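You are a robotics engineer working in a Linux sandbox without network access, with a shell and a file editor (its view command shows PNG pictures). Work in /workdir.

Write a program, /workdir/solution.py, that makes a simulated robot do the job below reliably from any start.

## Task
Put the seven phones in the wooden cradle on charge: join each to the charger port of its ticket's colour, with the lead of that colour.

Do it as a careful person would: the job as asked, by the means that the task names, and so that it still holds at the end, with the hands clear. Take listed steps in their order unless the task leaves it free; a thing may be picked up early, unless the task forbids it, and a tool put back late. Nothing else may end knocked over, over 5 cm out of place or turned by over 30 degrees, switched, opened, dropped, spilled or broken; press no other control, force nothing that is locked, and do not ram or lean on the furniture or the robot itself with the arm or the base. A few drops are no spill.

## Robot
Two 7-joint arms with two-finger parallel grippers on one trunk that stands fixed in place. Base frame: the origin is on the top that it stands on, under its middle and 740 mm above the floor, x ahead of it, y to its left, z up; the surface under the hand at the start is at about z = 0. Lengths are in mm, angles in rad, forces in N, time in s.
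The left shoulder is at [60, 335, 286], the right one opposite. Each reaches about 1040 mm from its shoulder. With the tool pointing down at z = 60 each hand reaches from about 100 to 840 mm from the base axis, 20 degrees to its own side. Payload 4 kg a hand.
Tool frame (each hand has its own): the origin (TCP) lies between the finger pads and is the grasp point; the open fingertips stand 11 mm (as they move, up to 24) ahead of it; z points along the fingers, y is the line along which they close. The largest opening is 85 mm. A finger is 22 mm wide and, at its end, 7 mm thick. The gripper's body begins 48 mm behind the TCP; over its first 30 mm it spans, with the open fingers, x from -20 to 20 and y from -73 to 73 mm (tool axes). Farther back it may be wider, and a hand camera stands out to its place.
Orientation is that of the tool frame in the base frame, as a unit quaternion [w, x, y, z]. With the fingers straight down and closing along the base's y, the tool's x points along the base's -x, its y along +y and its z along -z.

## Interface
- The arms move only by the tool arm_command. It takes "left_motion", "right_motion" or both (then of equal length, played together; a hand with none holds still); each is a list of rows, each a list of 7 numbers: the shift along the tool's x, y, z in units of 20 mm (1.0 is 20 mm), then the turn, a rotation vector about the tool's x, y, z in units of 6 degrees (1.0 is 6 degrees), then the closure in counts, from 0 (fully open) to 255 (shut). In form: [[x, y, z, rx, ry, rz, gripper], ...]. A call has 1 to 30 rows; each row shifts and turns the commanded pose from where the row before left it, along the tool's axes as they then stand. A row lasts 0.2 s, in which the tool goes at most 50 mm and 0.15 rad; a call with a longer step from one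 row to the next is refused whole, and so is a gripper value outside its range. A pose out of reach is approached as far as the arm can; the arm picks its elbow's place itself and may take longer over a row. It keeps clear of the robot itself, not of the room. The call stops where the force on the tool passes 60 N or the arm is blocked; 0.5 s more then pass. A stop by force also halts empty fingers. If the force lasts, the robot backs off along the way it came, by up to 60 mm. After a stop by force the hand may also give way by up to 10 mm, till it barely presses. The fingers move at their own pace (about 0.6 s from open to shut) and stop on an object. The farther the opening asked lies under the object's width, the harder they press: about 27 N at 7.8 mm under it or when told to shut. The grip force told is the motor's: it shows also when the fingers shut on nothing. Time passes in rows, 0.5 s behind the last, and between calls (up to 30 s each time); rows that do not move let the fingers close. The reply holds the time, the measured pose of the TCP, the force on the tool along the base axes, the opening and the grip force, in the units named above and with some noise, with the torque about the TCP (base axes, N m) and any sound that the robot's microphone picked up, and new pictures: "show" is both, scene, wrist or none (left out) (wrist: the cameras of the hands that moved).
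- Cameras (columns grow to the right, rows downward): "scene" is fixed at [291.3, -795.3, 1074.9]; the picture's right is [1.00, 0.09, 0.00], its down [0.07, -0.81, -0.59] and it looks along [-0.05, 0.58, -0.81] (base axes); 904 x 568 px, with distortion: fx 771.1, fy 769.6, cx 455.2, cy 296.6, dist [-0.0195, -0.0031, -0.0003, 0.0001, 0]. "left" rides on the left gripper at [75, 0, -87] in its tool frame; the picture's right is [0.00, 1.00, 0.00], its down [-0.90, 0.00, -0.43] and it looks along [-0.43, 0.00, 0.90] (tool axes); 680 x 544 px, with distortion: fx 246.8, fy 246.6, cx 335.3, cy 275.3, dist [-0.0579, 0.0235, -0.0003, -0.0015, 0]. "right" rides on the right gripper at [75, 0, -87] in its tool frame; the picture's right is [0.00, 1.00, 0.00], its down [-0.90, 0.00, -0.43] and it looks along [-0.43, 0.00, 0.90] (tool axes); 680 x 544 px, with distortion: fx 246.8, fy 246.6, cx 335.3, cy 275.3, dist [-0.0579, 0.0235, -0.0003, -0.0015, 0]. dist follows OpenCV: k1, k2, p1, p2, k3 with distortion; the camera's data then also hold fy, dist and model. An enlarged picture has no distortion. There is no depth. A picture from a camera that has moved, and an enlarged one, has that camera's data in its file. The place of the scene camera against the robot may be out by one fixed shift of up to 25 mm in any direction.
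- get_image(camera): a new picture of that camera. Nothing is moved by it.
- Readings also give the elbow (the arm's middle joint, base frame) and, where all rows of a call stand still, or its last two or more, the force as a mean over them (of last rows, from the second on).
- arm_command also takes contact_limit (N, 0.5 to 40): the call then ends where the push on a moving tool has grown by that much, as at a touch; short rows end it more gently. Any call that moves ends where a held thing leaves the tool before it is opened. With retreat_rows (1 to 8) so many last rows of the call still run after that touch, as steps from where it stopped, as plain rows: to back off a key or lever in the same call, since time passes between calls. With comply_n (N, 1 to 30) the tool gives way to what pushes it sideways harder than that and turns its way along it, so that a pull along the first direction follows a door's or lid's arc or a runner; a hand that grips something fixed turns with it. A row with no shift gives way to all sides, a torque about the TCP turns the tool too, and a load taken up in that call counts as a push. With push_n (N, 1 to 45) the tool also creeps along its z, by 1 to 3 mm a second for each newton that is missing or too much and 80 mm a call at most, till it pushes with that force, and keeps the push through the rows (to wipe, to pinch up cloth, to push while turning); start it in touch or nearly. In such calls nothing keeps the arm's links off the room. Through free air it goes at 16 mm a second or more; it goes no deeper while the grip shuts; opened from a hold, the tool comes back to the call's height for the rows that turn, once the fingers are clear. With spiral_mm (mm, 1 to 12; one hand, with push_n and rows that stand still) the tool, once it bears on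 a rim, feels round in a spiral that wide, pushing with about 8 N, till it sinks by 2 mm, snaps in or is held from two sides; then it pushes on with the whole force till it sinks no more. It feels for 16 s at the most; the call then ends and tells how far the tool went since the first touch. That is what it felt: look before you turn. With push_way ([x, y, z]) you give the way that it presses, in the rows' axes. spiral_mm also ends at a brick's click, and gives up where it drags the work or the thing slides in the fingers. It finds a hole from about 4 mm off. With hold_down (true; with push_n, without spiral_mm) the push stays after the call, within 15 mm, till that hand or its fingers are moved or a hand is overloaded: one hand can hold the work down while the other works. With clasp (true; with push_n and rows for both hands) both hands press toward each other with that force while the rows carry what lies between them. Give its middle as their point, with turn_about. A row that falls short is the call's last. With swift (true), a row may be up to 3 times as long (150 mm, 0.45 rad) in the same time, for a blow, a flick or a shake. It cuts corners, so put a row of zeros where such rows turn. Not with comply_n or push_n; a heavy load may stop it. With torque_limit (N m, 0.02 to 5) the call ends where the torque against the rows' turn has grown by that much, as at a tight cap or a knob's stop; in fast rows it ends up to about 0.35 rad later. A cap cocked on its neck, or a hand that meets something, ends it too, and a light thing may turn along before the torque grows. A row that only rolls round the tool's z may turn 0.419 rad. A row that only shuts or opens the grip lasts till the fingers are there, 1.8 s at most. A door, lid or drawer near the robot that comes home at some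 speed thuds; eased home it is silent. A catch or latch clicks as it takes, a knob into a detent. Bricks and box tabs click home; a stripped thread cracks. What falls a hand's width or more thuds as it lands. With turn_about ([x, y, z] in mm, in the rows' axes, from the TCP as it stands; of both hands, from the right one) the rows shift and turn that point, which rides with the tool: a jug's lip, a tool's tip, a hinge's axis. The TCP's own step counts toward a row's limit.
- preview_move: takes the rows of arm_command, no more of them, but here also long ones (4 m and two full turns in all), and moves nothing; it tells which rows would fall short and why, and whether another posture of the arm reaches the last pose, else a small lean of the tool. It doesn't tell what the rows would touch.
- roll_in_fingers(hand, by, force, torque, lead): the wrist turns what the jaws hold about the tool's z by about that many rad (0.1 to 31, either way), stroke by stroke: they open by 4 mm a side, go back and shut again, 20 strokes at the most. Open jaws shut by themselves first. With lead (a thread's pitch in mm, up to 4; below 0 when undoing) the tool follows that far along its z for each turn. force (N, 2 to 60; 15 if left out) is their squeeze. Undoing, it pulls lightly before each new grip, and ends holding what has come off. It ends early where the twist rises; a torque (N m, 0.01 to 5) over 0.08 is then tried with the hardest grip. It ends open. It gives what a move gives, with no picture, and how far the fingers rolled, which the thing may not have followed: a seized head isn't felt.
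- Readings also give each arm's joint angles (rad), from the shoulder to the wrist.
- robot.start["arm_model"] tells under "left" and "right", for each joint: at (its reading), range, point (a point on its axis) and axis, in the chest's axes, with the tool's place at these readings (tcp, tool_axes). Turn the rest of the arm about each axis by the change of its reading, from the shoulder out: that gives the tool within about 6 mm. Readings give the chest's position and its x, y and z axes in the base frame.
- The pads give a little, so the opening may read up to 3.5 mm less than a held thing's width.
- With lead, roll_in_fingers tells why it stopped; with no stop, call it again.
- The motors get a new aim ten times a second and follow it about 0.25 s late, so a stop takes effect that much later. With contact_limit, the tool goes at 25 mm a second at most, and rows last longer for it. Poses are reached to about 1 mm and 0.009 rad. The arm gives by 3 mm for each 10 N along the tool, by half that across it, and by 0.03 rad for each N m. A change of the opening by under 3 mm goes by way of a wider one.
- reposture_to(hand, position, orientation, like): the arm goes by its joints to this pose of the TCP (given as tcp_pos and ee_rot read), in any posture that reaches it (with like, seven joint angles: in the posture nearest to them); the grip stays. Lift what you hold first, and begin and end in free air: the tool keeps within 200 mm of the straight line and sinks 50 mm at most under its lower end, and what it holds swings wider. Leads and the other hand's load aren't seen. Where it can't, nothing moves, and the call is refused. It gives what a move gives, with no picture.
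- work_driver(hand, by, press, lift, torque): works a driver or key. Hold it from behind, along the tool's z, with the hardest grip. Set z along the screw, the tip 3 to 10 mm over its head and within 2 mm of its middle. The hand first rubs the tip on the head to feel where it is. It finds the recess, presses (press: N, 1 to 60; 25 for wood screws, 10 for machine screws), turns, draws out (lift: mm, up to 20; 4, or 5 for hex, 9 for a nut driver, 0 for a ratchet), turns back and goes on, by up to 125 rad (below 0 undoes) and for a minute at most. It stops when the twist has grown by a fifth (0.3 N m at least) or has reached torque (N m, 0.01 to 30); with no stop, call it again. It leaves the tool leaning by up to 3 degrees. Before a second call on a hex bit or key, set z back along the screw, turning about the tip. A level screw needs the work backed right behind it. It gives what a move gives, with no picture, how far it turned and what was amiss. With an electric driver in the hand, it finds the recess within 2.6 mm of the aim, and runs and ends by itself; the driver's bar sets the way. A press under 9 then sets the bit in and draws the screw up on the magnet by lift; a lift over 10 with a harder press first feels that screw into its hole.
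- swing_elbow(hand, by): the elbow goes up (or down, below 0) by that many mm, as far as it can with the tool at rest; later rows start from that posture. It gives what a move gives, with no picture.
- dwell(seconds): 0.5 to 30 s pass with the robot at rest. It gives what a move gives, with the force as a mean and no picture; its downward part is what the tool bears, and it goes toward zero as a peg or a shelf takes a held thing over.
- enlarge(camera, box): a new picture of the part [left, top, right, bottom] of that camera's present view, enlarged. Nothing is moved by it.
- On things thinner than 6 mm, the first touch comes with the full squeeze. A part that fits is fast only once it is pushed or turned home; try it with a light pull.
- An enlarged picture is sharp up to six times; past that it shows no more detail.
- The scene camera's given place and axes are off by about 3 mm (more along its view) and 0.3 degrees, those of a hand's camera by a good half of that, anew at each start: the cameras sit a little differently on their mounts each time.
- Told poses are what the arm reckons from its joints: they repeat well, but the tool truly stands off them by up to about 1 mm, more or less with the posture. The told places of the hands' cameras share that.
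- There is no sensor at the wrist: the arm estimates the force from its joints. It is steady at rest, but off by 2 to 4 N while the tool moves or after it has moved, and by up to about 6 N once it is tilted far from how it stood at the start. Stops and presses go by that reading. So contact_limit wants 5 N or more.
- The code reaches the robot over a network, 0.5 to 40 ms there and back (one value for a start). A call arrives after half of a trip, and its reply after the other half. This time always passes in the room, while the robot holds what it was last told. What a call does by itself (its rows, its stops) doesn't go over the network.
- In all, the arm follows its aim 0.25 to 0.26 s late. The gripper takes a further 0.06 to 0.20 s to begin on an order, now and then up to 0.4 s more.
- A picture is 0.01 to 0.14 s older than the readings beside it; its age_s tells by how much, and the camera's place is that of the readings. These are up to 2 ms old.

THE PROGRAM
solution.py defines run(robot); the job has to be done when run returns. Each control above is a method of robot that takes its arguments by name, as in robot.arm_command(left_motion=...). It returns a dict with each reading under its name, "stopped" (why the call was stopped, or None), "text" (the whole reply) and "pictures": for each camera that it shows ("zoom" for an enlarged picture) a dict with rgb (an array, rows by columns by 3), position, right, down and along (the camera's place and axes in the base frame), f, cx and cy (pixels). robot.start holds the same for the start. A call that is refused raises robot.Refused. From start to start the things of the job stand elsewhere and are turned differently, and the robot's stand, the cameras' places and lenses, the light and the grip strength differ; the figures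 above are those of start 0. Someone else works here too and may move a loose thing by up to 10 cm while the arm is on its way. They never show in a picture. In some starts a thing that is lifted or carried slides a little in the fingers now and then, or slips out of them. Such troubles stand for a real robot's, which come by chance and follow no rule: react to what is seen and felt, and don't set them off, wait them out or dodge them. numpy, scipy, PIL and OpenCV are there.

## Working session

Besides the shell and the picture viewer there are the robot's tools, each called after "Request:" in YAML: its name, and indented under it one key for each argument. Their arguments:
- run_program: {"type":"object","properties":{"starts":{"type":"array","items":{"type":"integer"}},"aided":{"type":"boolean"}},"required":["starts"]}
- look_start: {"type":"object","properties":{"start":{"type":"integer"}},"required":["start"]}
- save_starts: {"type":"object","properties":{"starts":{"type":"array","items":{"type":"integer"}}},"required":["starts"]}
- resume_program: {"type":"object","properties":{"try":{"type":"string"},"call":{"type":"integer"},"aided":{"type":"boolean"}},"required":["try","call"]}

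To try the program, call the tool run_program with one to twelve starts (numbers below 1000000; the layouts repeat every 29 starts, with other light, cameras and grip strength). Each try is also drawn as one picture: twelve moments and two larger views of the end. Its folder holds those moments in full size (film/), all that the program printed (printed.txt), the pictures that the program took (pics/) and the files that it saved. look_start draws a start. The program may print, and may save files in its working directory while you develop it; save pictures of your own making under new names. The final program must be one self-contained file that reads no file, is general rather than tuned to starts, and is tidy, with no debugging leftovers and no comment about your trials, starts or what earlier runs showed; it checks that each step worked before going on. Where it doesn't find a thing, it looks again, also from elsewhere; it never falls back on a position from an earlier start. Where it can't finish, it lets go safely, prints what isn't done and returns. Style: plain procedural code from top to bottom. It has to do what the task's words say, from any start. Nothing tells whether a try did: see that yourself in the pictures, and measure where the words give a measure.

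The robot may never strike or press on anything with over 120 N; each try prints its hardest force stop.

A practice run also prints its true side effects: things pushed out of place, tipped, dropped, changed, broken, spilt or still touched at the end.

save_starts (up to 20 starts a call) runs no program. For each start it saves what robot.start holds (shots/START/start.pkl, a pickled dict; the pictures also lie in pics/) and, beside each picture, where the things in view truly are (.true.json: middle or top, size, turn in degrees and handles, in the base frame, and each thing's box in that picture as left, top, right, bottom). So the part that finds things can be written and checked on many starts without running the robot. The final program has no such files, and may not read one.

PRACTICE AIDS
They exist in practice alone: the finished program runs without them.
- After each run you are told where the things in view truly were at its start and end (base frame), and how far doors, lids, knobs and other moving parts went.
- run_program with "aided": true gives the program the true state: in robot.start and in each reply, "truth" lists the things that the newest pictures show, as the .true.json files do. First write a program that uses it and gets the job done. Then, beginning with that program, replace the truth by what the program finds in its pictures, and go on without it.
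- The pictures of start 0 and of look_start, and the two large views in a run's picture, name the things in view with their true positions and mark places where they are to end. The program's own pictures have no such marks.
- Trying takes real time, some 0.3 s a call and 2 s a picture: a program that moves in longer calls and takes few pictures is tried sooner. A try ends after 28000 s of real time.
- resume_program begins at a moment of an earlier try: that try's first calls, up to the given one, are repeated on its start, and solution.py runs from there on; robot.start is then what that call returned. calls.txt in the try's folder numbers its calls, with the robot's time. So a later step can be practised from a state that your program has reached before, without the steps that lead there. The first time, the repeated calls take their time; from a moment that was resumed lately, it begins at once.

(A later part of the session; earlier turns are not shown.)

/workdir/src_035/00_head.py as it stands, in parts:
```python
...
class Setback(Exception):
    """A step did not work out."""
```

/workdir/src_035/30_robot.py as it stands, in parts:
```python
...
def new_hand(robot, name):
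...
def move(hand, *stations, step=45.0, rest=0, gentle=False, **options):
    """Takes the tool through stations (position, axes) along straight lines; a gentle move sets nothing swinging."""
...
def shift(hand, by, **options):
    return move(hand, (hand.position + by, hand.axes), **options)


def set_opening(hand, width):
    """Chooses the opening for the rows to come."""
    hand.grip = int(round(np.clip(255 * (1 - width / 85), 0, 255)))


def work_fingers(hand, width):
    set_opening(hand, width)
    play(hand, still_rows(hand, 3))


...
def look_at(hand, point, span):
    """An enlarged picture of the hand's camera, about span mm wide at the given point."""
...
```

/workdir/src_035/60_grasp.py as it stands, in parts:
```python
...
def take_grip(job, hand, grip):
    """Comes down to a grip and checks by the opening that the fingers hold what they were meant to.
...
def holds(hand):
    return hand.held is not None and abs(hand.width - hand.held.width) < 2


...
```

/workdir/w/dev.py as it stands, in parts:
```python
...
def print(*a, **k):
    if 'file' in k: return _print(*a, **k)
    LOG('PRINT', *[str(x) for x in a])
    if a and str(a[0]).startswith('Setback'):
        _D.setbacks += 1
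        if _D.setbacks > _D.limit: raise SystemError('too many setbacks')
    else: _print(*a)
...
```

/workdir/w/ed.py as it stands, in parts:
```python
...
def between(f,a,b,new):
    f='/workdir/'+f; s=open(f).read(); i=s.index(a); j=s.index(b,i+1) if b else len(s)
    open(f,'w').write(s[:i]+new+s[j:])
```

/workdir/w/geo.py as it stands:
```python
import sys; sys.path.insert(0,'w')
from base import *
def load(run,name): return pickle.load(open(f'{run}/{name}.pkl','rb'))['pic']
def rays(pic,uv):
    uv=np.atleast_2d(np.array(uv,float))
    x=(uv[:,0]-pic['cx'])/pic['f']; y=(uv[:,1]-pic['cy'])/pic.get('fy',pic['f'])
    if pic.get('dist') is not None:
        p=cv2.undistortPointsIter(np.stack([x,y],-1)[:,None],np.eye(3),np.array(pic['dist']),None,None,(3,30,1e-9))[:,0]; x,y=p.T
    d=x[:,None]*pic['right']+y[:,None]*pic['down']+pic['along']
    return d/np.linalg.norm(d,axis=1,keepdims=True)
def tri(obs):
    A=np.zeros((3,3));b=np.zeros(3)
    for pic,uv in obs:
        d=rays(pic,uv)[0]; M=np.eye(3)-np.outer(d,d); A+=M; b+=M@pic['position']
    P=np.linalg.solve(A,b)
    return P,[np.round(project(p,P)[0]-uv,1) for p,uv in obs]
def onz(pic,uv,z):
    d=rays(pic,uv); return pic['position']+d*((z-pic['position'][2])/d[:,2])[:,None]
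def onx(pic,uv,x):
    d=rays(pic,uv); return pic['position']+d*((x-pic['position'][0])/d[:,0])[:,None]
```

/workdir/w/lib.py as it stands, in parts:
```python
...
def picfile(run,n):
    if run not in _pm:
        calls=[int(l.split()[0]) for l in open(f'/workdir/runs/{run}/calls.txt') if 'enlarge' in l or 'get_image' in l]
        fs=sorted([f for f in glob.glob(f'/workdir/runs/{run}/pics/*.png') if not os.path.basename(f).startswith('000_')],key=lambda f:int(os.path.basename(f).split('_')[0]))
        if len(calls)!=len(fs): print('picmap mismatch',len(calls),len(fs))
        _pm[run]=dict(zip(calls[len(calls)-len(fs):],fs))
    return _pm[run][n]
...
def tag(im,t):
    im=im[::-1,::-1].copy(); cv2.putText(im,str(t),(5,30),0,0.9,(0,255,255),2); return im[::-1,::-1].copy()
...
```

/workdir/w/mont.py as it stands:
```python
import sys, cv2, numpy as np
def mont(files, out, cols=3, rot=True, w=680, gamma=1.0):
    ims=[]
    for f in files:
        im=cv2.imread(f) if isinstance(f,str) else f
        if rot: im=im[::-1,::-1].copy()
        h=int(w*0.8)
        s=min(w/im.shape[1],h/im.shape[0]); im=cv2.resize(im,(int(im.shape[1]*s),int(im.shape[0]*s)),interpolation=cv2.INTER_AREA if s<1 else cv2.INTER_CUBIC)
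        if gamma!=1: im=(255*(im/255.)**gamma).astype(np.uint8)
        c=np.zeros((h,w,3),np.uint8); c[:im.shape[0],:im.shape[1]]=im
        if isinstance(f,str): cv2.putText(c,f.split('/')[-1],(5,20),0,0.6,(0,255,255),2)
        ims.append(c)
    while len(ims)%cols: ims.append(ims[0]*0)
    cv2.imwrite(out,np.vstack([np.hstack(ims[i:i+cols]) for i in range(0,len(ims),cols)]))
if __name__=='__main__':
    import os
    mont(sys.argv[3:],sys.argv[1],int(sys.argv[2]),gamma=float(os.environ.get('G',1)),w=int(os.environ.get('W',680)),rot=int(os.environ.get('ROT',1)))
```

View /workdir/w/m1.png

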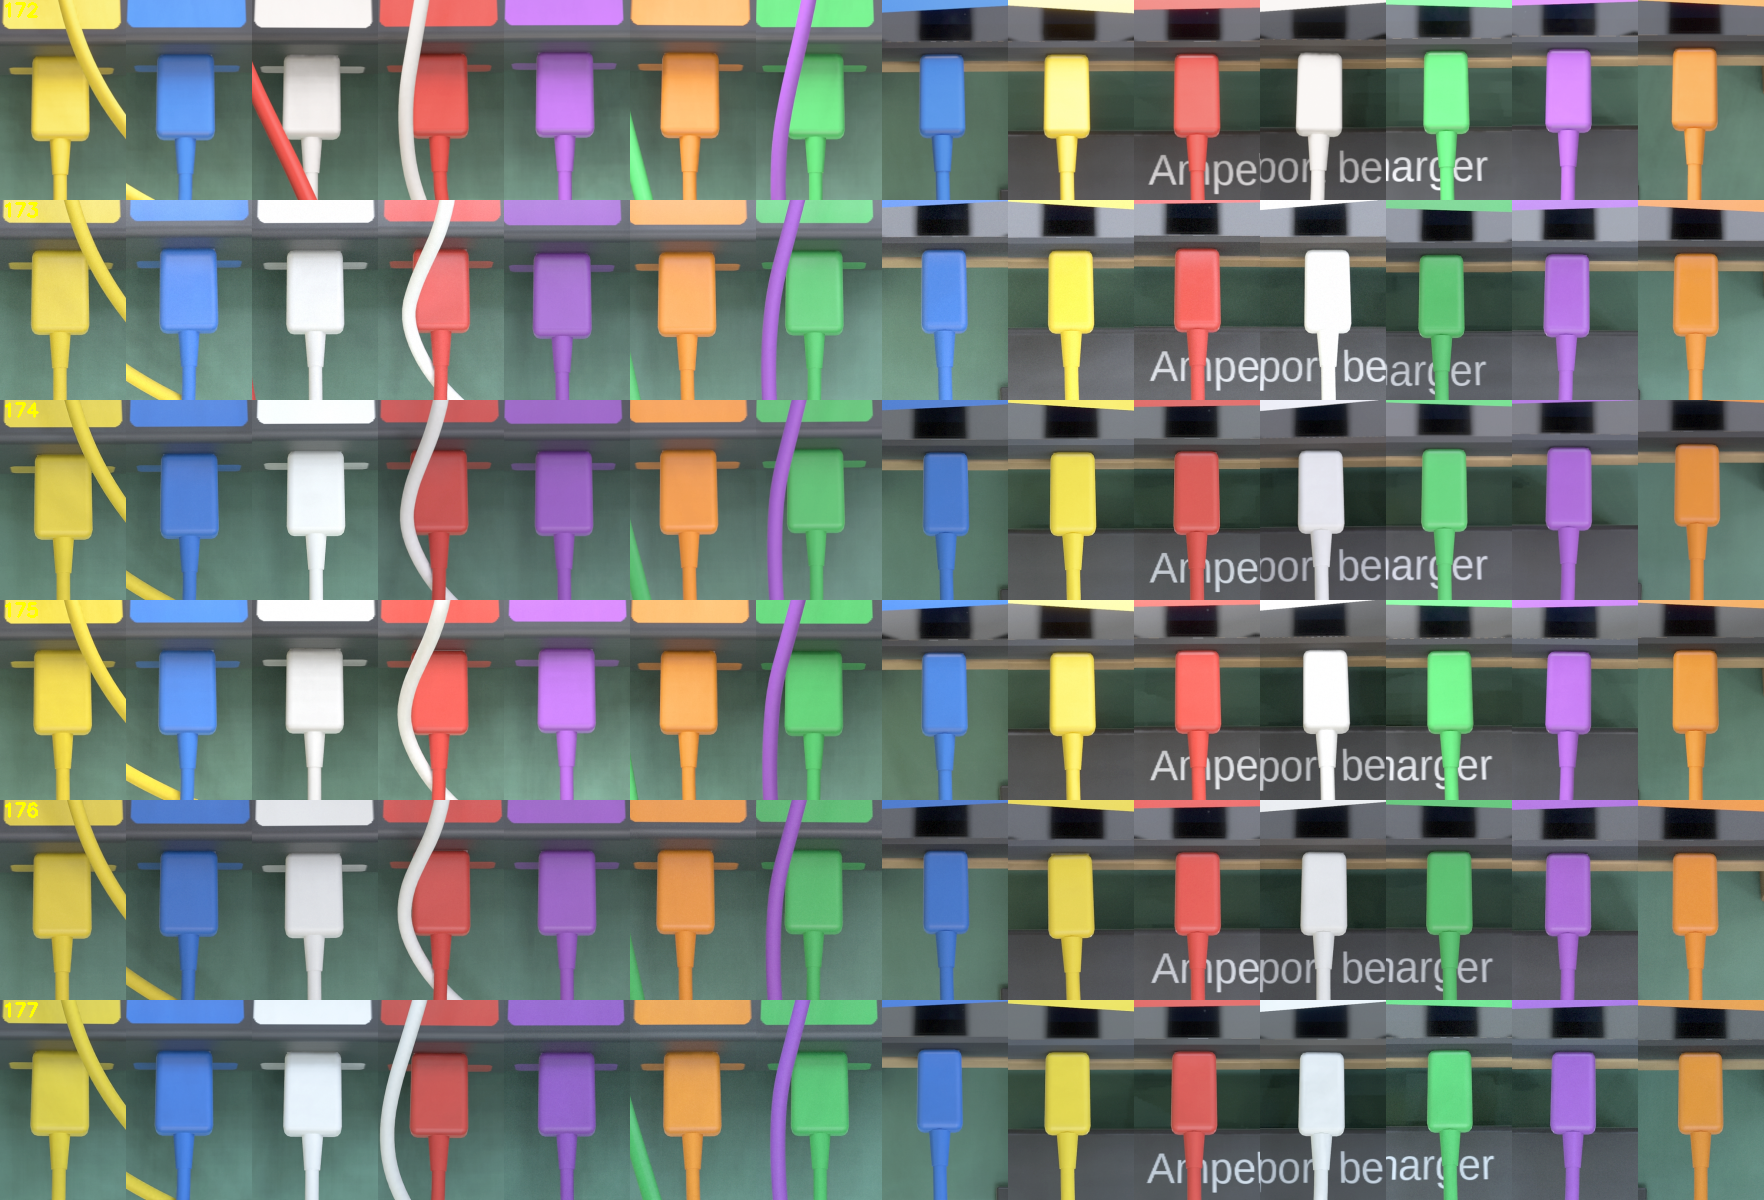

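View /workdir/w/m2.png

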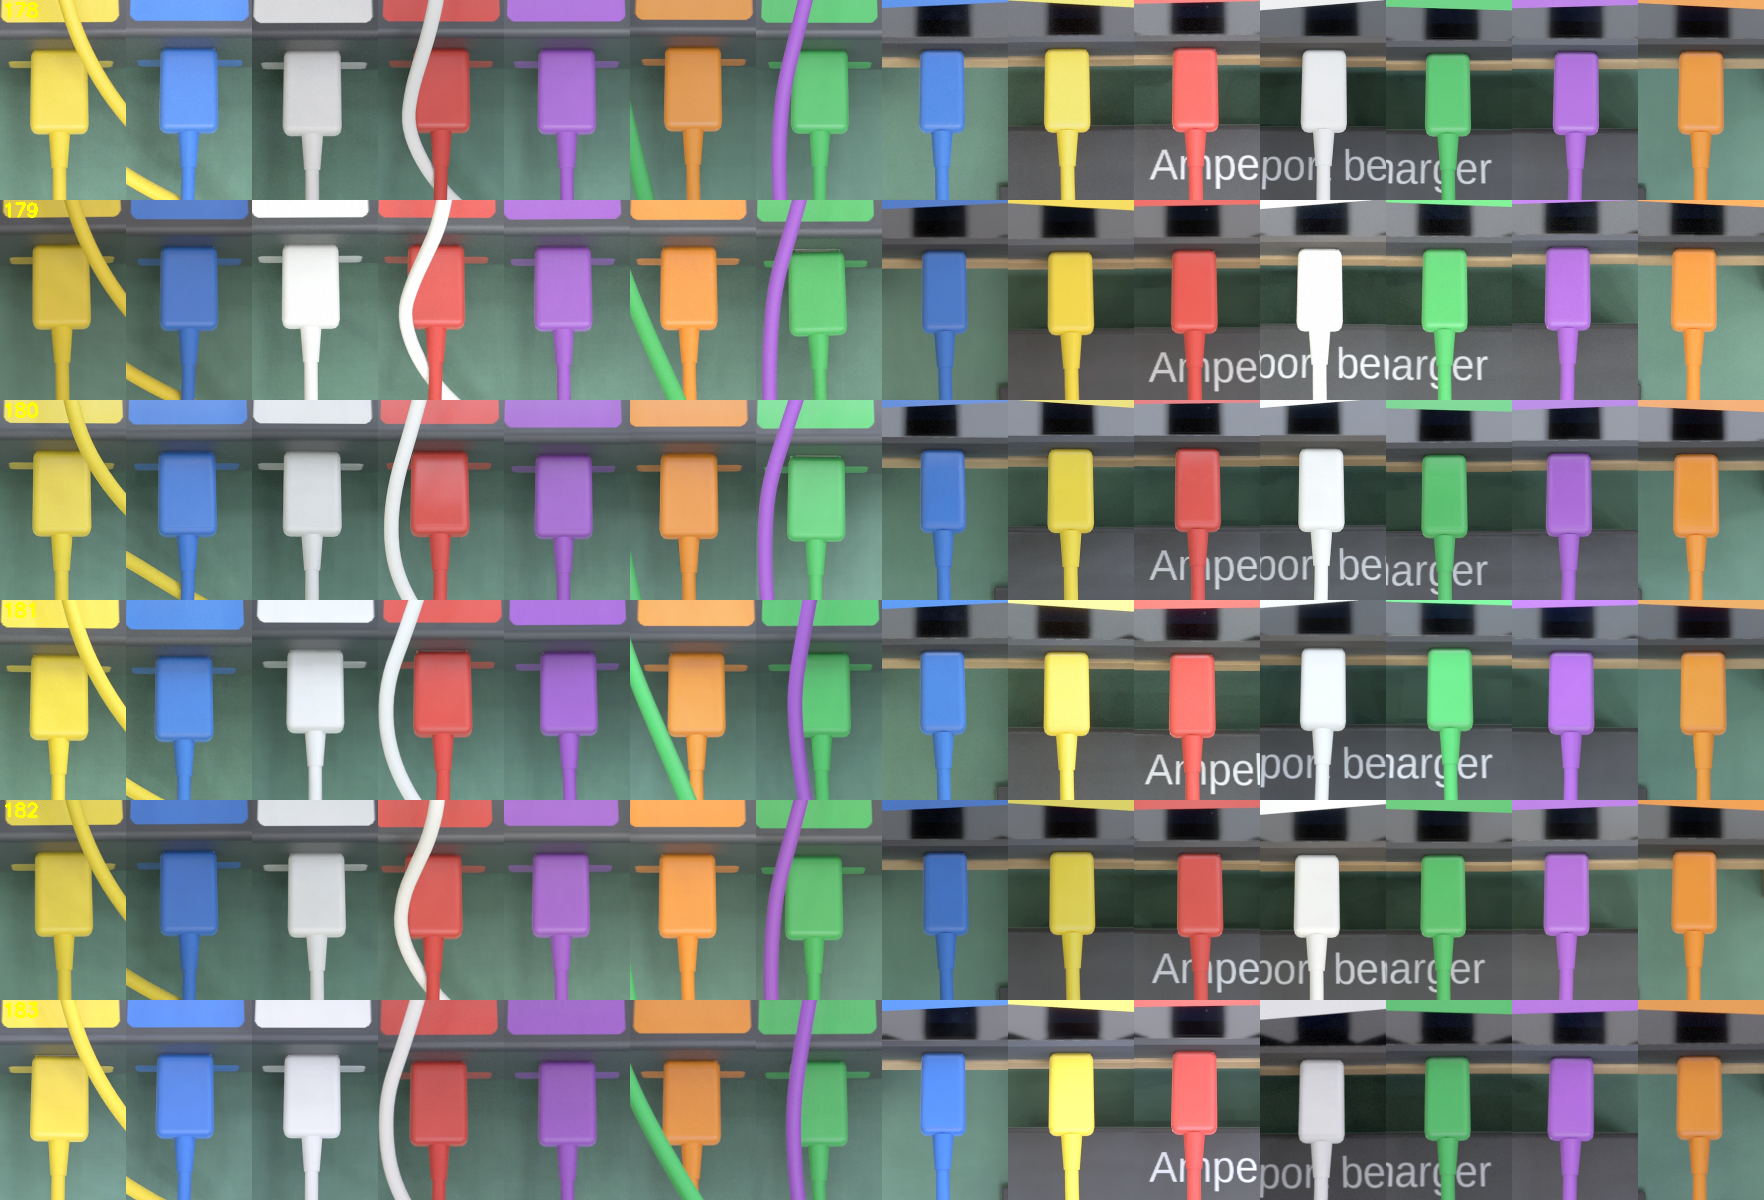

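```bash
cd /workdir && python3 - <<'E'
import sys; sys.path.insert(0,'w')
from lib import *
run='036_start181'
L=open(f'runs/{run}/calls.txt').read().split('\n')
print([l for l in L if len(l.split())>4][:20])
calls=[int(l.split()[0]) for l in L if 'enlarge' in l or 'get_image' in l]
out=[]
for n in calls:
    f=picfile(run,n); j=json.load(open(f[:-4]+'.json')); im=cv2.imread(f); h,w=im.shape[:2]
    if 150<n<520: out.append('%d:%s'%(n,' '.join('%.0f'%v for v in j['position'])))
print(' | '.join(out))
E
```

```text
[]
151:222 -222 416 | 153:351 -20 225 | 155:351 -121 226 | 157:286 -70 225 | 174:440 299 417 | 176:219 79 417 | 178:222 -221 419 | 180:449 364 224 | 182:548 364 225 | 184:496 334 226 | 197:265 11 224 | 201:291 30 133 | 209:356 4 225 | 211:317 -88 224 | 213:276 -15 225 | 221:363 157 181 | 229:438 300 417 | 231:220 79 417 | 233:222 -221 416 | 236:281 -184 225 | 238:291 -86 226 | 240:222 -130 226 | 252:265 -38 226 | 256:292 -20 135 | 264:317 -137 225 | 266:355 -43 226 | 268:276 -68 225 | 276:364 -71 182 | 286:439 300 418 | 288:219 77 416 | 290:221 -221 418 | 292:344 -112 226 | 294:366 -212 225 | 296:292 -176 225 | 314:440 300 418 | 316:220 79 417 | 318:222 -222 417 | 320:523 348 222 | 322:622 357 226 | 324:598 339 226 | 326:487 273 226 | 328:577 231 224 | 330:558 193 226 | 333:484 343 225 | 335:561 275 224 | 337:559 320 226 | 354:438 300 416 | 356:221 78 418 | 358:222 -221 418 | 361:491 346 223 | 363:586 315 225 | 366:556 344 225 | 369:484 343 225 | 371:559 275 225 | 373:559 322 226 | 380:440 299 417 | 382:221 79 418 | 384:224 -222 417 | 386:486 344 224 | 388:576 301 225 | 390:549 343 225 | 392:485 343 226 | 394:559 275 225 | 396:558 322 225 | 403:438 298 417 | 405:220 79 416 | 407:222 -222 416 | 409:489 347 223 | 411:585 315 225 | 413:551 346 225 | 416:484 343 225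 | 418:558 275 225 | 420:559 323 225 | 427:439 300 417 | 429:220 78 418 | 431:222 -220 418 | 434:490 346 224 | 436:587 316 227 | 439:547 347 225 | 442:485 342 225 | 444:559 275 225 | 446:560 323 225 | 455:439 299 418 | 457:219 79 417 | 459:222 -220 418 | 461:455 358 225 | 463:558 345 226 | 465:499 358 224 | 467:496 350 225 | 469:555 269 225 | 471:554 333 226 | 488:438 300 417 | 490:220 79 418 | 492:222 -222 416 | 494:509 283 224 | 496:589 341 226 | 498:586 309 225 | 500:546 302 225 | 502:639 345 224 | 504:636 338 226 | 517:267 -114 225
```

View /workdir/runs/036_start181/film.png

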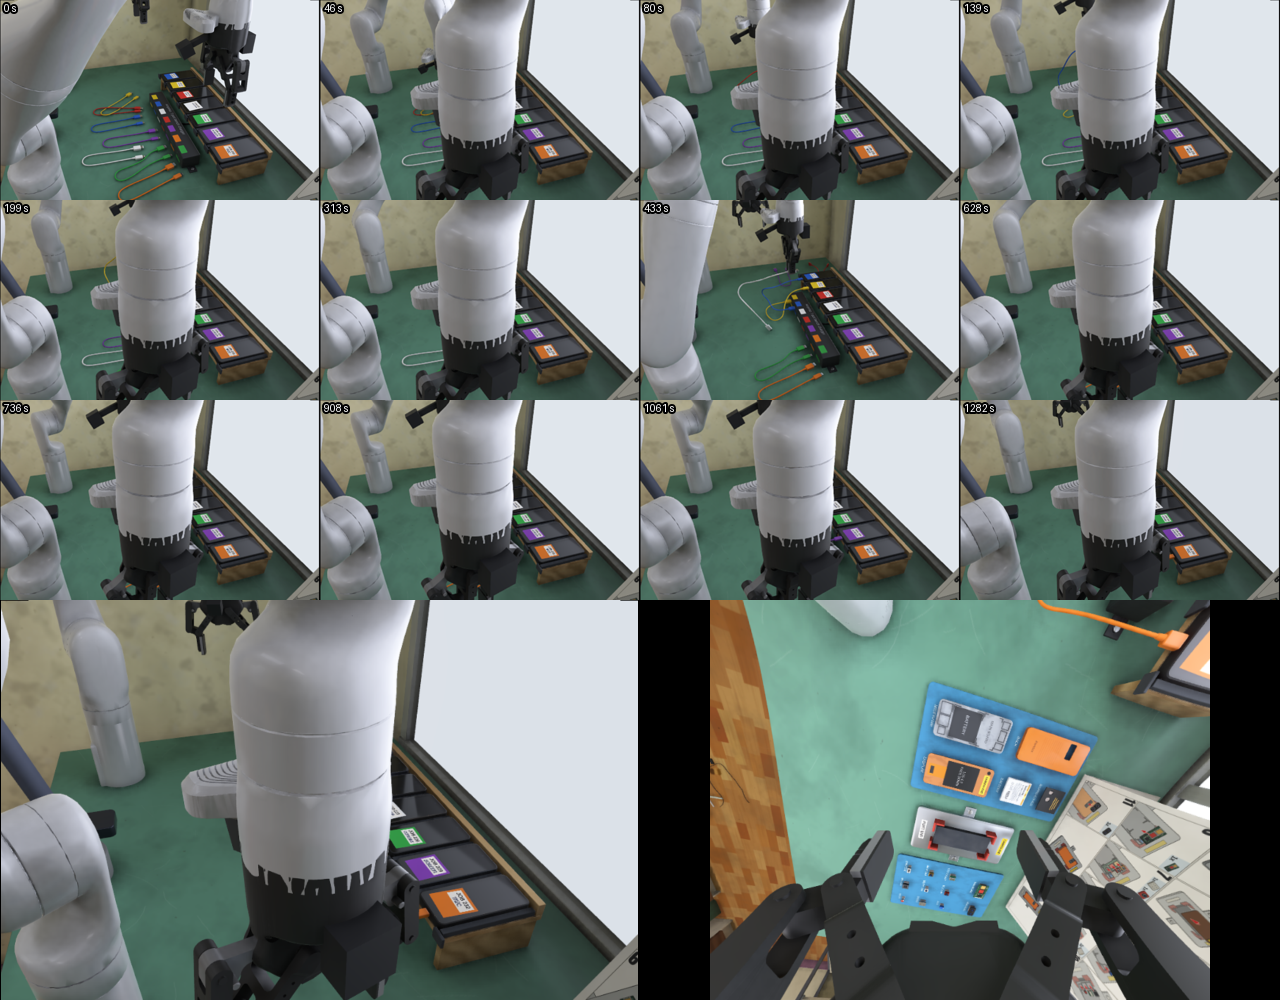

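```bash
cd /workdir && sed -n '337,354p;373,380p;396,403p;420,427p;446,455p;471,488p' runs/036_start181/calls.txt | tr '\n' ';'; python3 - <<'E'
import sys; sys.path.insert(0,'w')
from lib import *
run='036_start181'
L=[]
for n in (314,324,337,354,366,373,380,396,403,420,427,446,455,471,488):
    im=cv2.imread(picfile(run,n)); L.append(tag(im,n))
mont(L,'/workdir/w/m.png',5,w=380,gamma=0.85)
E
```

```text
337 560.4 s enlarge;338 563.4 s arm_command;339 565.9 s arm_command;340 567.2 s arm_command;341 568.3 s arm_command;342 571.0 s arm_command;343 574.3 s arm_command;344 577.0 s arm_command;345 579.5 s arm_command;346 582.2 s arm_command;347 586.5 s arm_command;348 589.6 s arm_command;349 590.8 s arm_command;350 593.2 s arm_command;351 595.0 s arm_command;352 596.5 s arm_command;353 598.4 s arm_command;354 598.4 s enlarge;373 620.4 s enlarge;374 622.8 s arm_command;375 625.3 s arm_command;376 626.6 s arm_command;377 627.9 s arm_command;378 629.4 s arm_command;379 631.3 s arm_command;380 631.3 s enlarge;396 650.4 s enlarge;397 652.8 s arm_command;398 655.3 s arm_command;399 656.6 s arm_command;400 658.1 s arm_command;401 659.6 s arm_command;402 661.5 s arm_command;403 661.5 s enlarge;420 681.6 s enlarge;421 684.0 s arm_command;422 686.5 s arm_command;423 687.6 s arm_command;424 689.0 s arm_command;425 690.5 s arm_command;426 692.4 s arm_command;427 692.4 s enlarge;446 714.3 s enlarge;447 717.1 s arm_command;448 719.6 s arm_command;449 721.1 s arm_command;450 722.2 s arm_command;451 725.1 s arm_command;452 726.5 s arm_command;453 728.0 s arm_command;454 729.5 s arm_command;455 729.5 s enlarge;471 749.6 s enlarge;472 751.6 s arm_command;473 754.1 s arm_command;474 755.5 s arm_command;475 756.5 s arm_command;476 759.3 s arm_command;477 762.8 s arm_command;478 765.5 s arm_command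;479 768.8 s arm_command;480 771.7 s arm_command;481 776.0 s arm_command;482 779.1 s arm_command;483 780.2 s arm_command;484 782.7 s arm_command;485 784.2 s arm_command;486 785.7 s arm_command;487 787.8 s arm_command;488 787.8 s enlarge;
```

View /workdir/w/m.png

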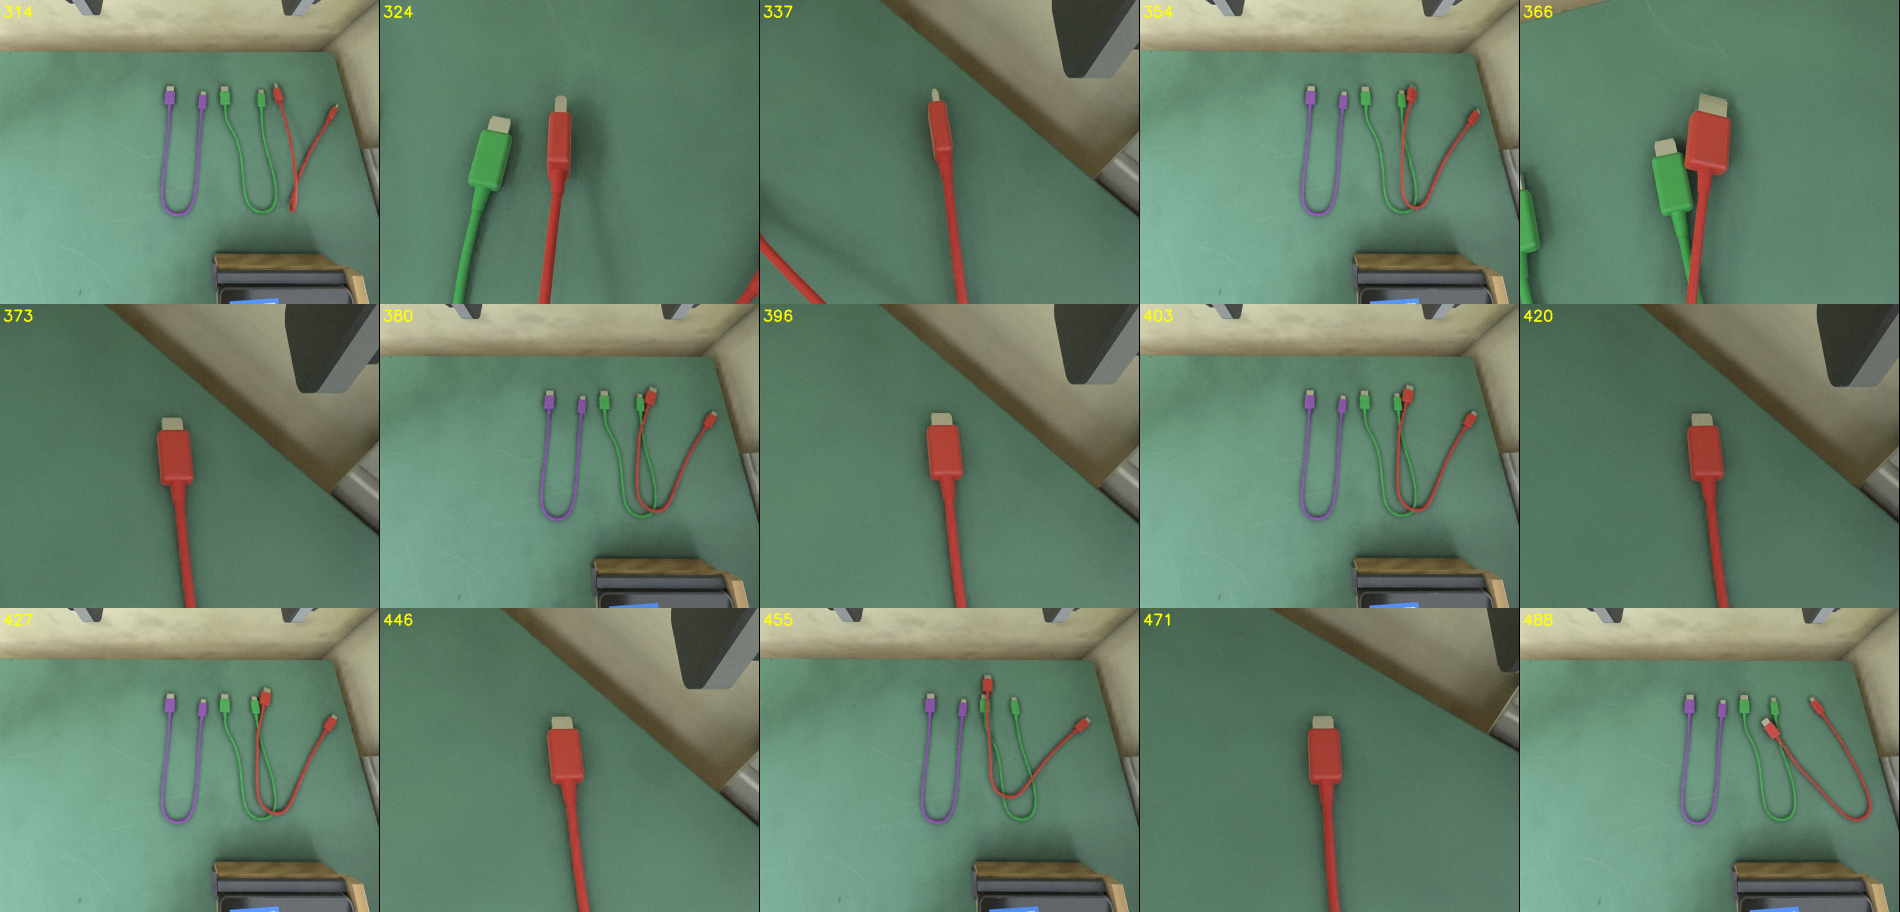

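```bash
cd /workdir && cat > solution.py <<'E'
def run(robot):
    print(robot.start["text"])
    robot.get_image(camera="scene")
    robot.get_image(camera="left")
    robot.enlarge(camera="scene", box=[500, 0, 780, 240])
E
python3 - <<'E'
import sys; sys.path.insert(0,'/workdir/w')
from lib import *
run='036_start181'
for n in (337,373,396,420,446,471):
    f=picfile(run,n); j=json.load(open(f[:-4]+'.json')); im=cv2.imread(f); h,w=im.shape[:2]
    ray=np.array(j['along'])+(w/2-j['cx'])/j['f']*np.array(j['right'])+(h/2-j['cy'])/j['f']*np.array(j['down'])
    p=np.array(j['position']); print(n,p+ray*(3-p[2])/ray[2],j['along'],j['right'])
f=picfile(run,427); j=json.load(open(f[:-4]+'.json')); im=cv2.imread(f); h,w=im.shape[:2]; print(w,h)
for u,v in ((331,52),(350,150),(378,240),(5,52)):
    u,v=w-u*w/380,h-v*w/380
    ray=np.array(j['along'])+(u-j['cx'])/j['f']*np.array(j['right'])+(v-j['cy'])/j['f']*np.array(j['down'])
    p=np.array(j['position']); print(p+ray*(0-p[2])/ray[2])
E
```

```text
337 [674.09 372.57   3.  ] [0.2883, 0.3271, -0.9] [-0.7439, 0.6683, 0.0046]
373 [679.02 373.57   3.  ] [0.2853, 0.3182, -0.904] [-0.7435, 0.6688, 0.0009]
396 [674.51 374.57   3.  ] [0.2929, 0.3219, -0.9003] [-0.7444, 0.6677, -0.0035]
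420 [674.53 375.22   3.  ] [0.2906, 0.3174, -0.9027] [-0.742, 0.6704, -0.0033]
446 [674.43 374.74   3.  ] [0.288, 0.3218, -0.9019] [-0.746, 0.6659, -0.0005]
471 [658.65 372.65   3.  ] [0.3513, 0.2522, -0.9017] [-0.5861, 0.8102, -0.0017]
680 545
[708.37 497.53   0.  ]
[694.45 325.39   0.  ]
[699.69 210.13   0.  ]
[ 90.64 498.84   0.  ]
```

Request:
resume_program:
  try: "036_start181"
  call: 423

```text
start 181: the program ran to its end; ended at 688 s after 3 calls; force stops 2, the hardest at 60 N; side effects: charge lead red a is still touched; picture: runs/037_start181/film.png
truly, at the start (base frame, mm): blue charging lead middle [234.0, 1.0, 2.0]; blue wide plug middle [330.0, 23.0, 4.0], turned -89.0 degrees; blue narrow plug middle [329.0, -17.0, 4.0], turned -89.0 degrees; yellow charging lead middle [266.0, 114.0, 3.0]; yellow wide plug middle [331.0, 187.0, 4.0], turned -54.0 degrees; yellow narrow plug middle [353.0, 154.0, 4.0], turned -53.0 degrees; red charging lead middle [249.0, 89.0, 4.0]; red wide plug middle [344.0, 76.0, 5.0], turned -108.0 degrees; red narrow plug middle [338.0, 60.0, 4.0], turned -98.0 degrees; white charging lead middle [198.0, -150.0, 2.0]; white wide plug middle [295.0, -138.0, 4.0], turned -95.0 degrees; white narrow plug middle [290.0, -178.0, 4.0], turned -95.0 degrees; green charging lead middle [279.0, -211.0, 2.0]; green wide plug middle [364.0, -161.0, 4.0], turned -79.0 degrees; green narrow plug middle [371.0, -200.0, 4.0], turned -79.0 degrees; purple charging lead middle [265.0, -88.0, 2.0]
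truly, at the end (base frame, mm): red charging lead middle [582.0, 318.0, 5.0]; red wide plug middle [572.0, 422.0, 4.0], turned -20.0 degrees; red narrow plug middle [672.0, 379.0, 4.0], turned -40.0 degrees; green charging lead middle [538.0, 315.0, 2.0]; green wide plug middle [501.0, 410.0, 4.0], turned -2.0 degrees; green narrow plug middle [554.0, 407.0, 4.0], turned 1.0 degrees; purple charging lead middle [428.0, 312.0, 2.0]; purple wide plug middle [407.0, 410.0, 4.0], turned 0.0 degrees; purple narrow plug middle [462.0, 402.0, 4.0], turned -7.0 degrees; orange charging lead middle [280.0, -284.0, 2.0]; orange wide plug middle [367.0, -241.0, 4.0], turned -75.0 degrees; orange narrow plug middle [376.0, -280.0, 4.0], turned -75.0 degrees; copper-backed display middle [263.0, -545.0, 15.0], turned -90.0 degrees; ribbed midframe middle [263.0, -455.0, 16.0], turned -90.0 degrees; blue-ticket handset middle [539.0, 158.0, 73.0], turned -90.0 degrees; housing parts board middle [335.0, -500.0, 7.0], turned -90.0 degrees
clock: 687.6
left_tcp_pos: [570.5, 411.3, 32.4]
left_ee_rot: [0.0, -0.568, 0.823, -0.002]
left_force: [1.0, 2.7, 4.2]
left_mean force: [-0.93, 2.18, 7.76]
left_moment: [-0.34, 0.13, -0.01]
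left_grip_width: 0.0
left_grip_force: 33.8
left_joint angles: [-0.251, 0.822, -0.147, 1.59, 0.155, 0.738, 1.97]
left_elbow: [356.9, 411.8, 573.1]
right_tcp_pos: [248.7, -518.9, 261.1]
right_ee_rot: [0.001, 0.605, 0.796, -0.001]
right_force: [2.6, -0.7, -2.0]
right_mean force: [2.18, -0.33, -1.57]
right_moment: [0.17, 0.46, -0.08]
right_grip_width: 18.3
right_grip_force: 0.0
right_joint angles: [-0.742, -0.042, 0.047, 2.058, 0.003, 1.124, 2.628]
right_elbow: [43.9, -322.0, 706.0]
left joints allow a turn about the tool's z of: [1.745, -5.934]
chest position: [0.0, -0.1, 285.7]
chest axes: [[1.0, 0.0, 0.0], [0.0, 1.0, 0.0], [0.0, 0.0, 1.0]]
stops so far: 2, the hardest at 60 N
stopped in row 2 (left hand): the force on the tool passed its limit at 60 N (the readings are from after the stop); the commanded pose is now the measured one
```

```bash
cd /workdir && ls runs/037_start181/pics; python3 - <<'E'
import sys; sys.path.insert(0,'w')
from lib import *
run='036_start181'
L=[tag(cv2.imread(picfile(run,n)),n) for n in (366,390,409,411,413,439)]
fs=sorted(glob.glob('runs/037_start181/pics/*.png'))
L+=[cv2.imread(f) for f in fs if 'left' in f][-1:]
L+=[cv2.imread(f)[::-1,::-1].copy() for f in fs if 'zoom' in f][-1:]
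mont(L,'/workdir/w/m.png',4,w=470,gamma=0.85)
E
```

```text
475_scene.json
475_scene.png
476_left.json
476_left.png
477_zoom.json
477_zoom.png
```

View /workdir/w/m.png

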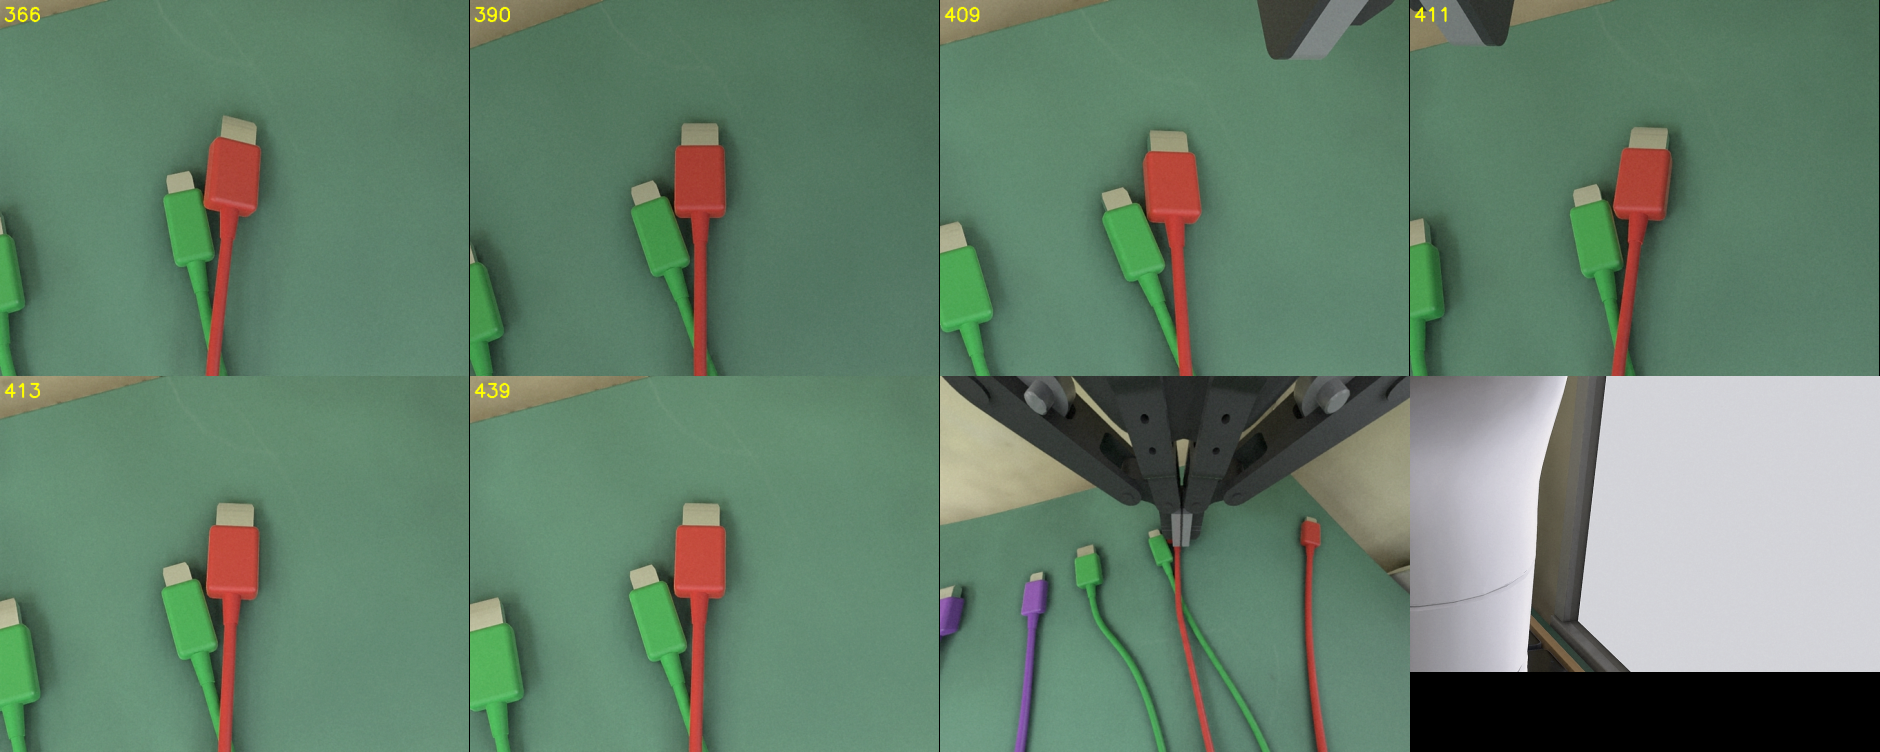

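```bash
cd /workdir && cp w/final_036.py solution.py && python3 - <<'E'
import glob,re
for f in sorted(glob.glob('runs/0[23]*_start*/log.txt')):
    L=open(f).read().split('\n')
    for i,l in enumerate(L):
        if 'plan_grip' in l and 'None' not in l.split('=')[1][:6]: last=l
        if ' move ' in l and 'limit' in l:
            # descent of a grip if the next line is picked / missed
            nxt=[x for x in L[i+1:i+4] if 'ELBOW' not in x]
            if any('picked' in x or 'missed' in x or 'passed its limit' in x for x in nxt[:3]) and 'F [' in l:
                z=float(re.search(r'move \w+ \[([^\]]*)\]',l).group(1).split()[2])
                m=re.search(r'position=\[([^\]]*)\].*?held=<(\w+ \w+) width=([\d.]+).*room=([-\d.]+)',last)
                if not m: continue
                gz=float(m.group(1).split()[2])
                if z>70: continue
                print(f[5:17],l.split()[0],m.group(2),m.group(3),'room',m.group(4),'gz',gz,'short %.1f'%(z-gz),re.search(r'F \[[^\]]*\]',l).group(0),'|',' ; '.join(re.sub(r'^#\d+ t\d+\s+','',x)[:70] for x in nxt[:2]))
E
```

```text
022_start102 #536 purple narrow 12.50 room -7.04 gz 24.7 short 23.3 F [-2.7 -1.   3.4] | PRINT Setback: the grip on the purple lead missed ; >work_on purple
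022_start102 #555 purple narrow 12.50 room 2.50 gz 24.7 short 23.1 F [-1.6 -1.3  3.4] | PRINT Setback: the grip on the purple lead missed ; >work_on purple
022_start102 #574 purple narrow 12.50 room 2.50 gz 24.7 short 21.4 F [-3.4 -0.2  2.3] | PRINT Setback: the grip on the purple lead missed ; >work_on purple
025_start110 #438 yellow wide 3.60 room 2.50 gz 24.2 short 0.1 F [-0.8  1.7  2. ] | picked w 2.70 ; free_strip  = -59.36
026_start126 #314 red wide 16.00 room 2.50 gz 24.7 short 5.5 F [0.  0.6 2.2] | PRINT Setback: the grip on the red lead missed ; >work_on red
026_start127 #281 green wide 16.00 room -1.69 gz 24.7 short 5.3 F [-0.6 -1.9  0.6] | PRINT Setback: the grip on the green lead missed ; >work_on red
026_start127 #298 green narrow 12.50 room 0.62 gz 24.7 short 6.7 F [-0.1  0.1  0.5] | PRINT Setback: the grip on the green lead missed ; >work_on red
026_start131 #33 red wide 16.00 room 2.50 gz 24.7 short -0.5 F [-0.8 -0.1  4.4] | picked w 16.10 ; >lay_aside left 235.50
031_start137 #89 blue wide 16.00 room -3.23 gz 24.7 short 6.2 F [-1.7 -1.3  2.8] | PRINT Setback: the grip on the blue lead missed ; >work_on yellow
031_start142 #375 red wide 16.00 room 2.50 gz 24.7 short 6.1 F [ 0.2 -1.3  1.8] | PRINT Setback: the grip on the red lead missed ; >work_on red
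031_start142 #398 red wide 16.00 room 2.50 gz 24.7 short 6.1 F [-1.4 -0.4  0.9] | PRINT Setback: the grip on the red lead missed ; >work_on red
032_start151 #116 yellow wide 16.00 room -4.51 gz 30.02 short 2.5 F [-0.4  2.5  1.3] | PRINT Setback: the grip on the yellow lead missed ; >work_on yellow
035_start167 #747 green narrow 12.50 room 2.35 gz 24.7 short 2.3 F [ 0.3 -0.6  3.3] | picked w 12.40 ; move right [ 291.7 -345.1   28.5] F [0.3 0.6 1.8] w 12.40 stopped in r
```

```bash
cd /workdir && python3 - <<'E'
import sys; sys.path.insert(0,'w')
from ed import *
between('src/60_grasp.py','def take_grip(','def holds(','''def take_grip(job, hand, grip):
    """Comes down to a grip and checks by the opening that the fingers hold what they were meant to.

    If they don't, or if a finger has come to stand on a plug, they spread, which moves aside what was in their way.
    """
    stopped = move(hand, (grip.position, grip.axes), step=5, contact_limit=8)["stopped"]
    blocked = hand.position[2] - grip.position[2] > 3.5
    if stopped:
        shift(hand, (-1.5 if blocked else 1.5) * Z)
    if not blocked:
        work_fingers(hand, 0)
    if blocked or abs(hand.width - grip.held.width) > 1.5:
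        job.missed.append(grip.position)
        work_fingers(hand, grip.opening + 16)
        raise Setback(f"the grip on the {grip.held.colour} lead missed")
    hand.held = grip.held
    hand.held.centre += (grip.position - hand.position) @ grip.axes * (1, 0, 1)
    hand.held.ready &= hand.position[2] - grip.position[2] < 2.5


''')
E
cat src/*.py > solution.py; cat >> solution.py <<'E'


def run(robot):
    robot.start["pictures"] = robot.get_image(camera="left")["pictures"]
    hand = new_hand(robot, "left")
    set_opening(hand, hand.width)
    real = play
    def loud(h, rows, **k):
        r = real(h, rows, **k); print(h.position, h.force, h.width, r["stopped"]); return r
    globals()["play"] = loud
    job = SimpleNamespace(missed=[])
    held = SimpleNamespace(colour="red", width=16, centre=np.zeros(3), ready=True)
    grip = SimpleNamespace(position=hand.position - 48 * Z, axes=hand.axes, opening=hand.width, held=held)
    print(grip.position, grip.opening)
    for _ in range(2):
        look_at(hand, grip.position - 20 * Z, 120)
        try: take_grip(job, hand, grip); print("held"); break
        except Setback as e: print(e)
        move(hand, (grip.position + 48 * Z, grip.axes), step=24)
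        work_fingers(hand, grip.opening)
    look_at(hand, grip.position - 20 * Z, 120)
E
```

```text
(no output)
```

Request:
resume_program:
  try: "036_start181"
  call: 374

```text
start 181: the program ran to its end; ended at 639 s after 14 calls; force stops 0; side effects: none; picture: runs/038_start181/film.png
truly, at the start (base frame, mm): blue charging lead middle [234.0, 1.0, 2.0]; blue wide plug middle [330.0, 23.0, 4.0], turned -89.0 degrees; blue narrow plug middle [329.0, -17.0, 4.0], turned -89.0 degrees; yellow charging lead middle [266.0, 114.0, 3.0]; yellow wide plug middle [331.0, 187.0, 4.0], turned -54.0 degrees; yellow narrow plug middle [353.0, 154.0, 4.0], turned -53.0 degrees; red charging lead middle [249.0, 89.0, 4.0]; red wide plug middle [344.0, 76.0, 5.0], turned -108.0 degrees; red narrow plug middle [338.0, 60.0, 4.0], turned -98.0 degrees; white charging lead middle [198.0, -150.0, 2.0]; white wide plug middle [295.0, -138.0, 4.0], turned -95.0 degrees; white narrow plug middle [290.0, -178.0, 4.0], turned -95.0 degrees; green charging lead middle [279.0, -211.0, 2.0]; green wide plug middle [364.0, -161.0, 4.0], turned -79.0 degrees; green narrow plug middle [371.0, -200.0, 4.0], turned -79.0 degrees; purple charging lead middle [265.0, -88.0, 2.0]
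truly, at the end (base frame, mm): red charging lead middle [583.0, 316.0, 4.0]; red wide plug middle [581.0, 417.0, 5.0], turned -24.0 degrees; red narrow plug middle [672.0, 379.0, 4.0], turned -41.0 degrees; green charging lead middle [539.0, 315.0, 2.0]; green wide plug middle [501.0, 410.0, 4.0], turned -2.0 degrees; green narrow plug middle [561.0, 406.0, 4.0], turned -3.0 degrees; purple charging lead middle [428.0, 312.0, 2.0]; purple wide plug middle [407.0, 410.0, 4.0], turned 0.0 degrees; purple narrow plug middle [462.0, 402.0, 4.0], turned -7.0 degrees; orange charging lead middle [280.0, -284.0, 2.0]; orange wide plug middle [367.0, -241.0, 4.0], turned -75.0 degrees; orange narrow plug middle [376.0, -280.0, 4.0], turned -75.0 degrees; blue-ticket handset middle [539.0, 158.0, 73.0], turned -90.0 degrees; copper-backed display middle [263.0, -545.0, 15.0], turned -90.0 degrees; ribbed midframe middle [263.0, -455.0, 16.0], turned -90.0 degrees; housing parts board middle [335.0, -500.0, 7.0], turned -90.0 degrees
[560.3 373.4  29.6] 10.9
[560.1 373.7  29.2] [2.2 0.9 1.6] 10.9 None
[560.1 373.7  29.3] [1.2 1.7 2.1] 2.0 None
[560.  373.7  29.2] [1.2 1.1 1.5] 27.3 None
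the grip on the red lead missed
[560.3 373.8  77.2] [-0.2  2.  -0.7] 26.9 None
[560.5 373.8  77.3] [ 1.5  3.4 -0.8] 10.9 None
[560.9 373.7  29.8] [1.3 3.1 3.4] 10.9 None
[560.9 373.7  29.8] [1.4 3.  2.5] 2.0 None
[560.9 373.7  29.8] [0.8 2.1 2.4] 26.9 None
the grip on the red lead missed
[560.7 373.2  77.7] [-0.5  1.9  2. ] 26.9 None
[560.7 373.2  77.5] [1.3 1.6 1.9] 10.9 None
```

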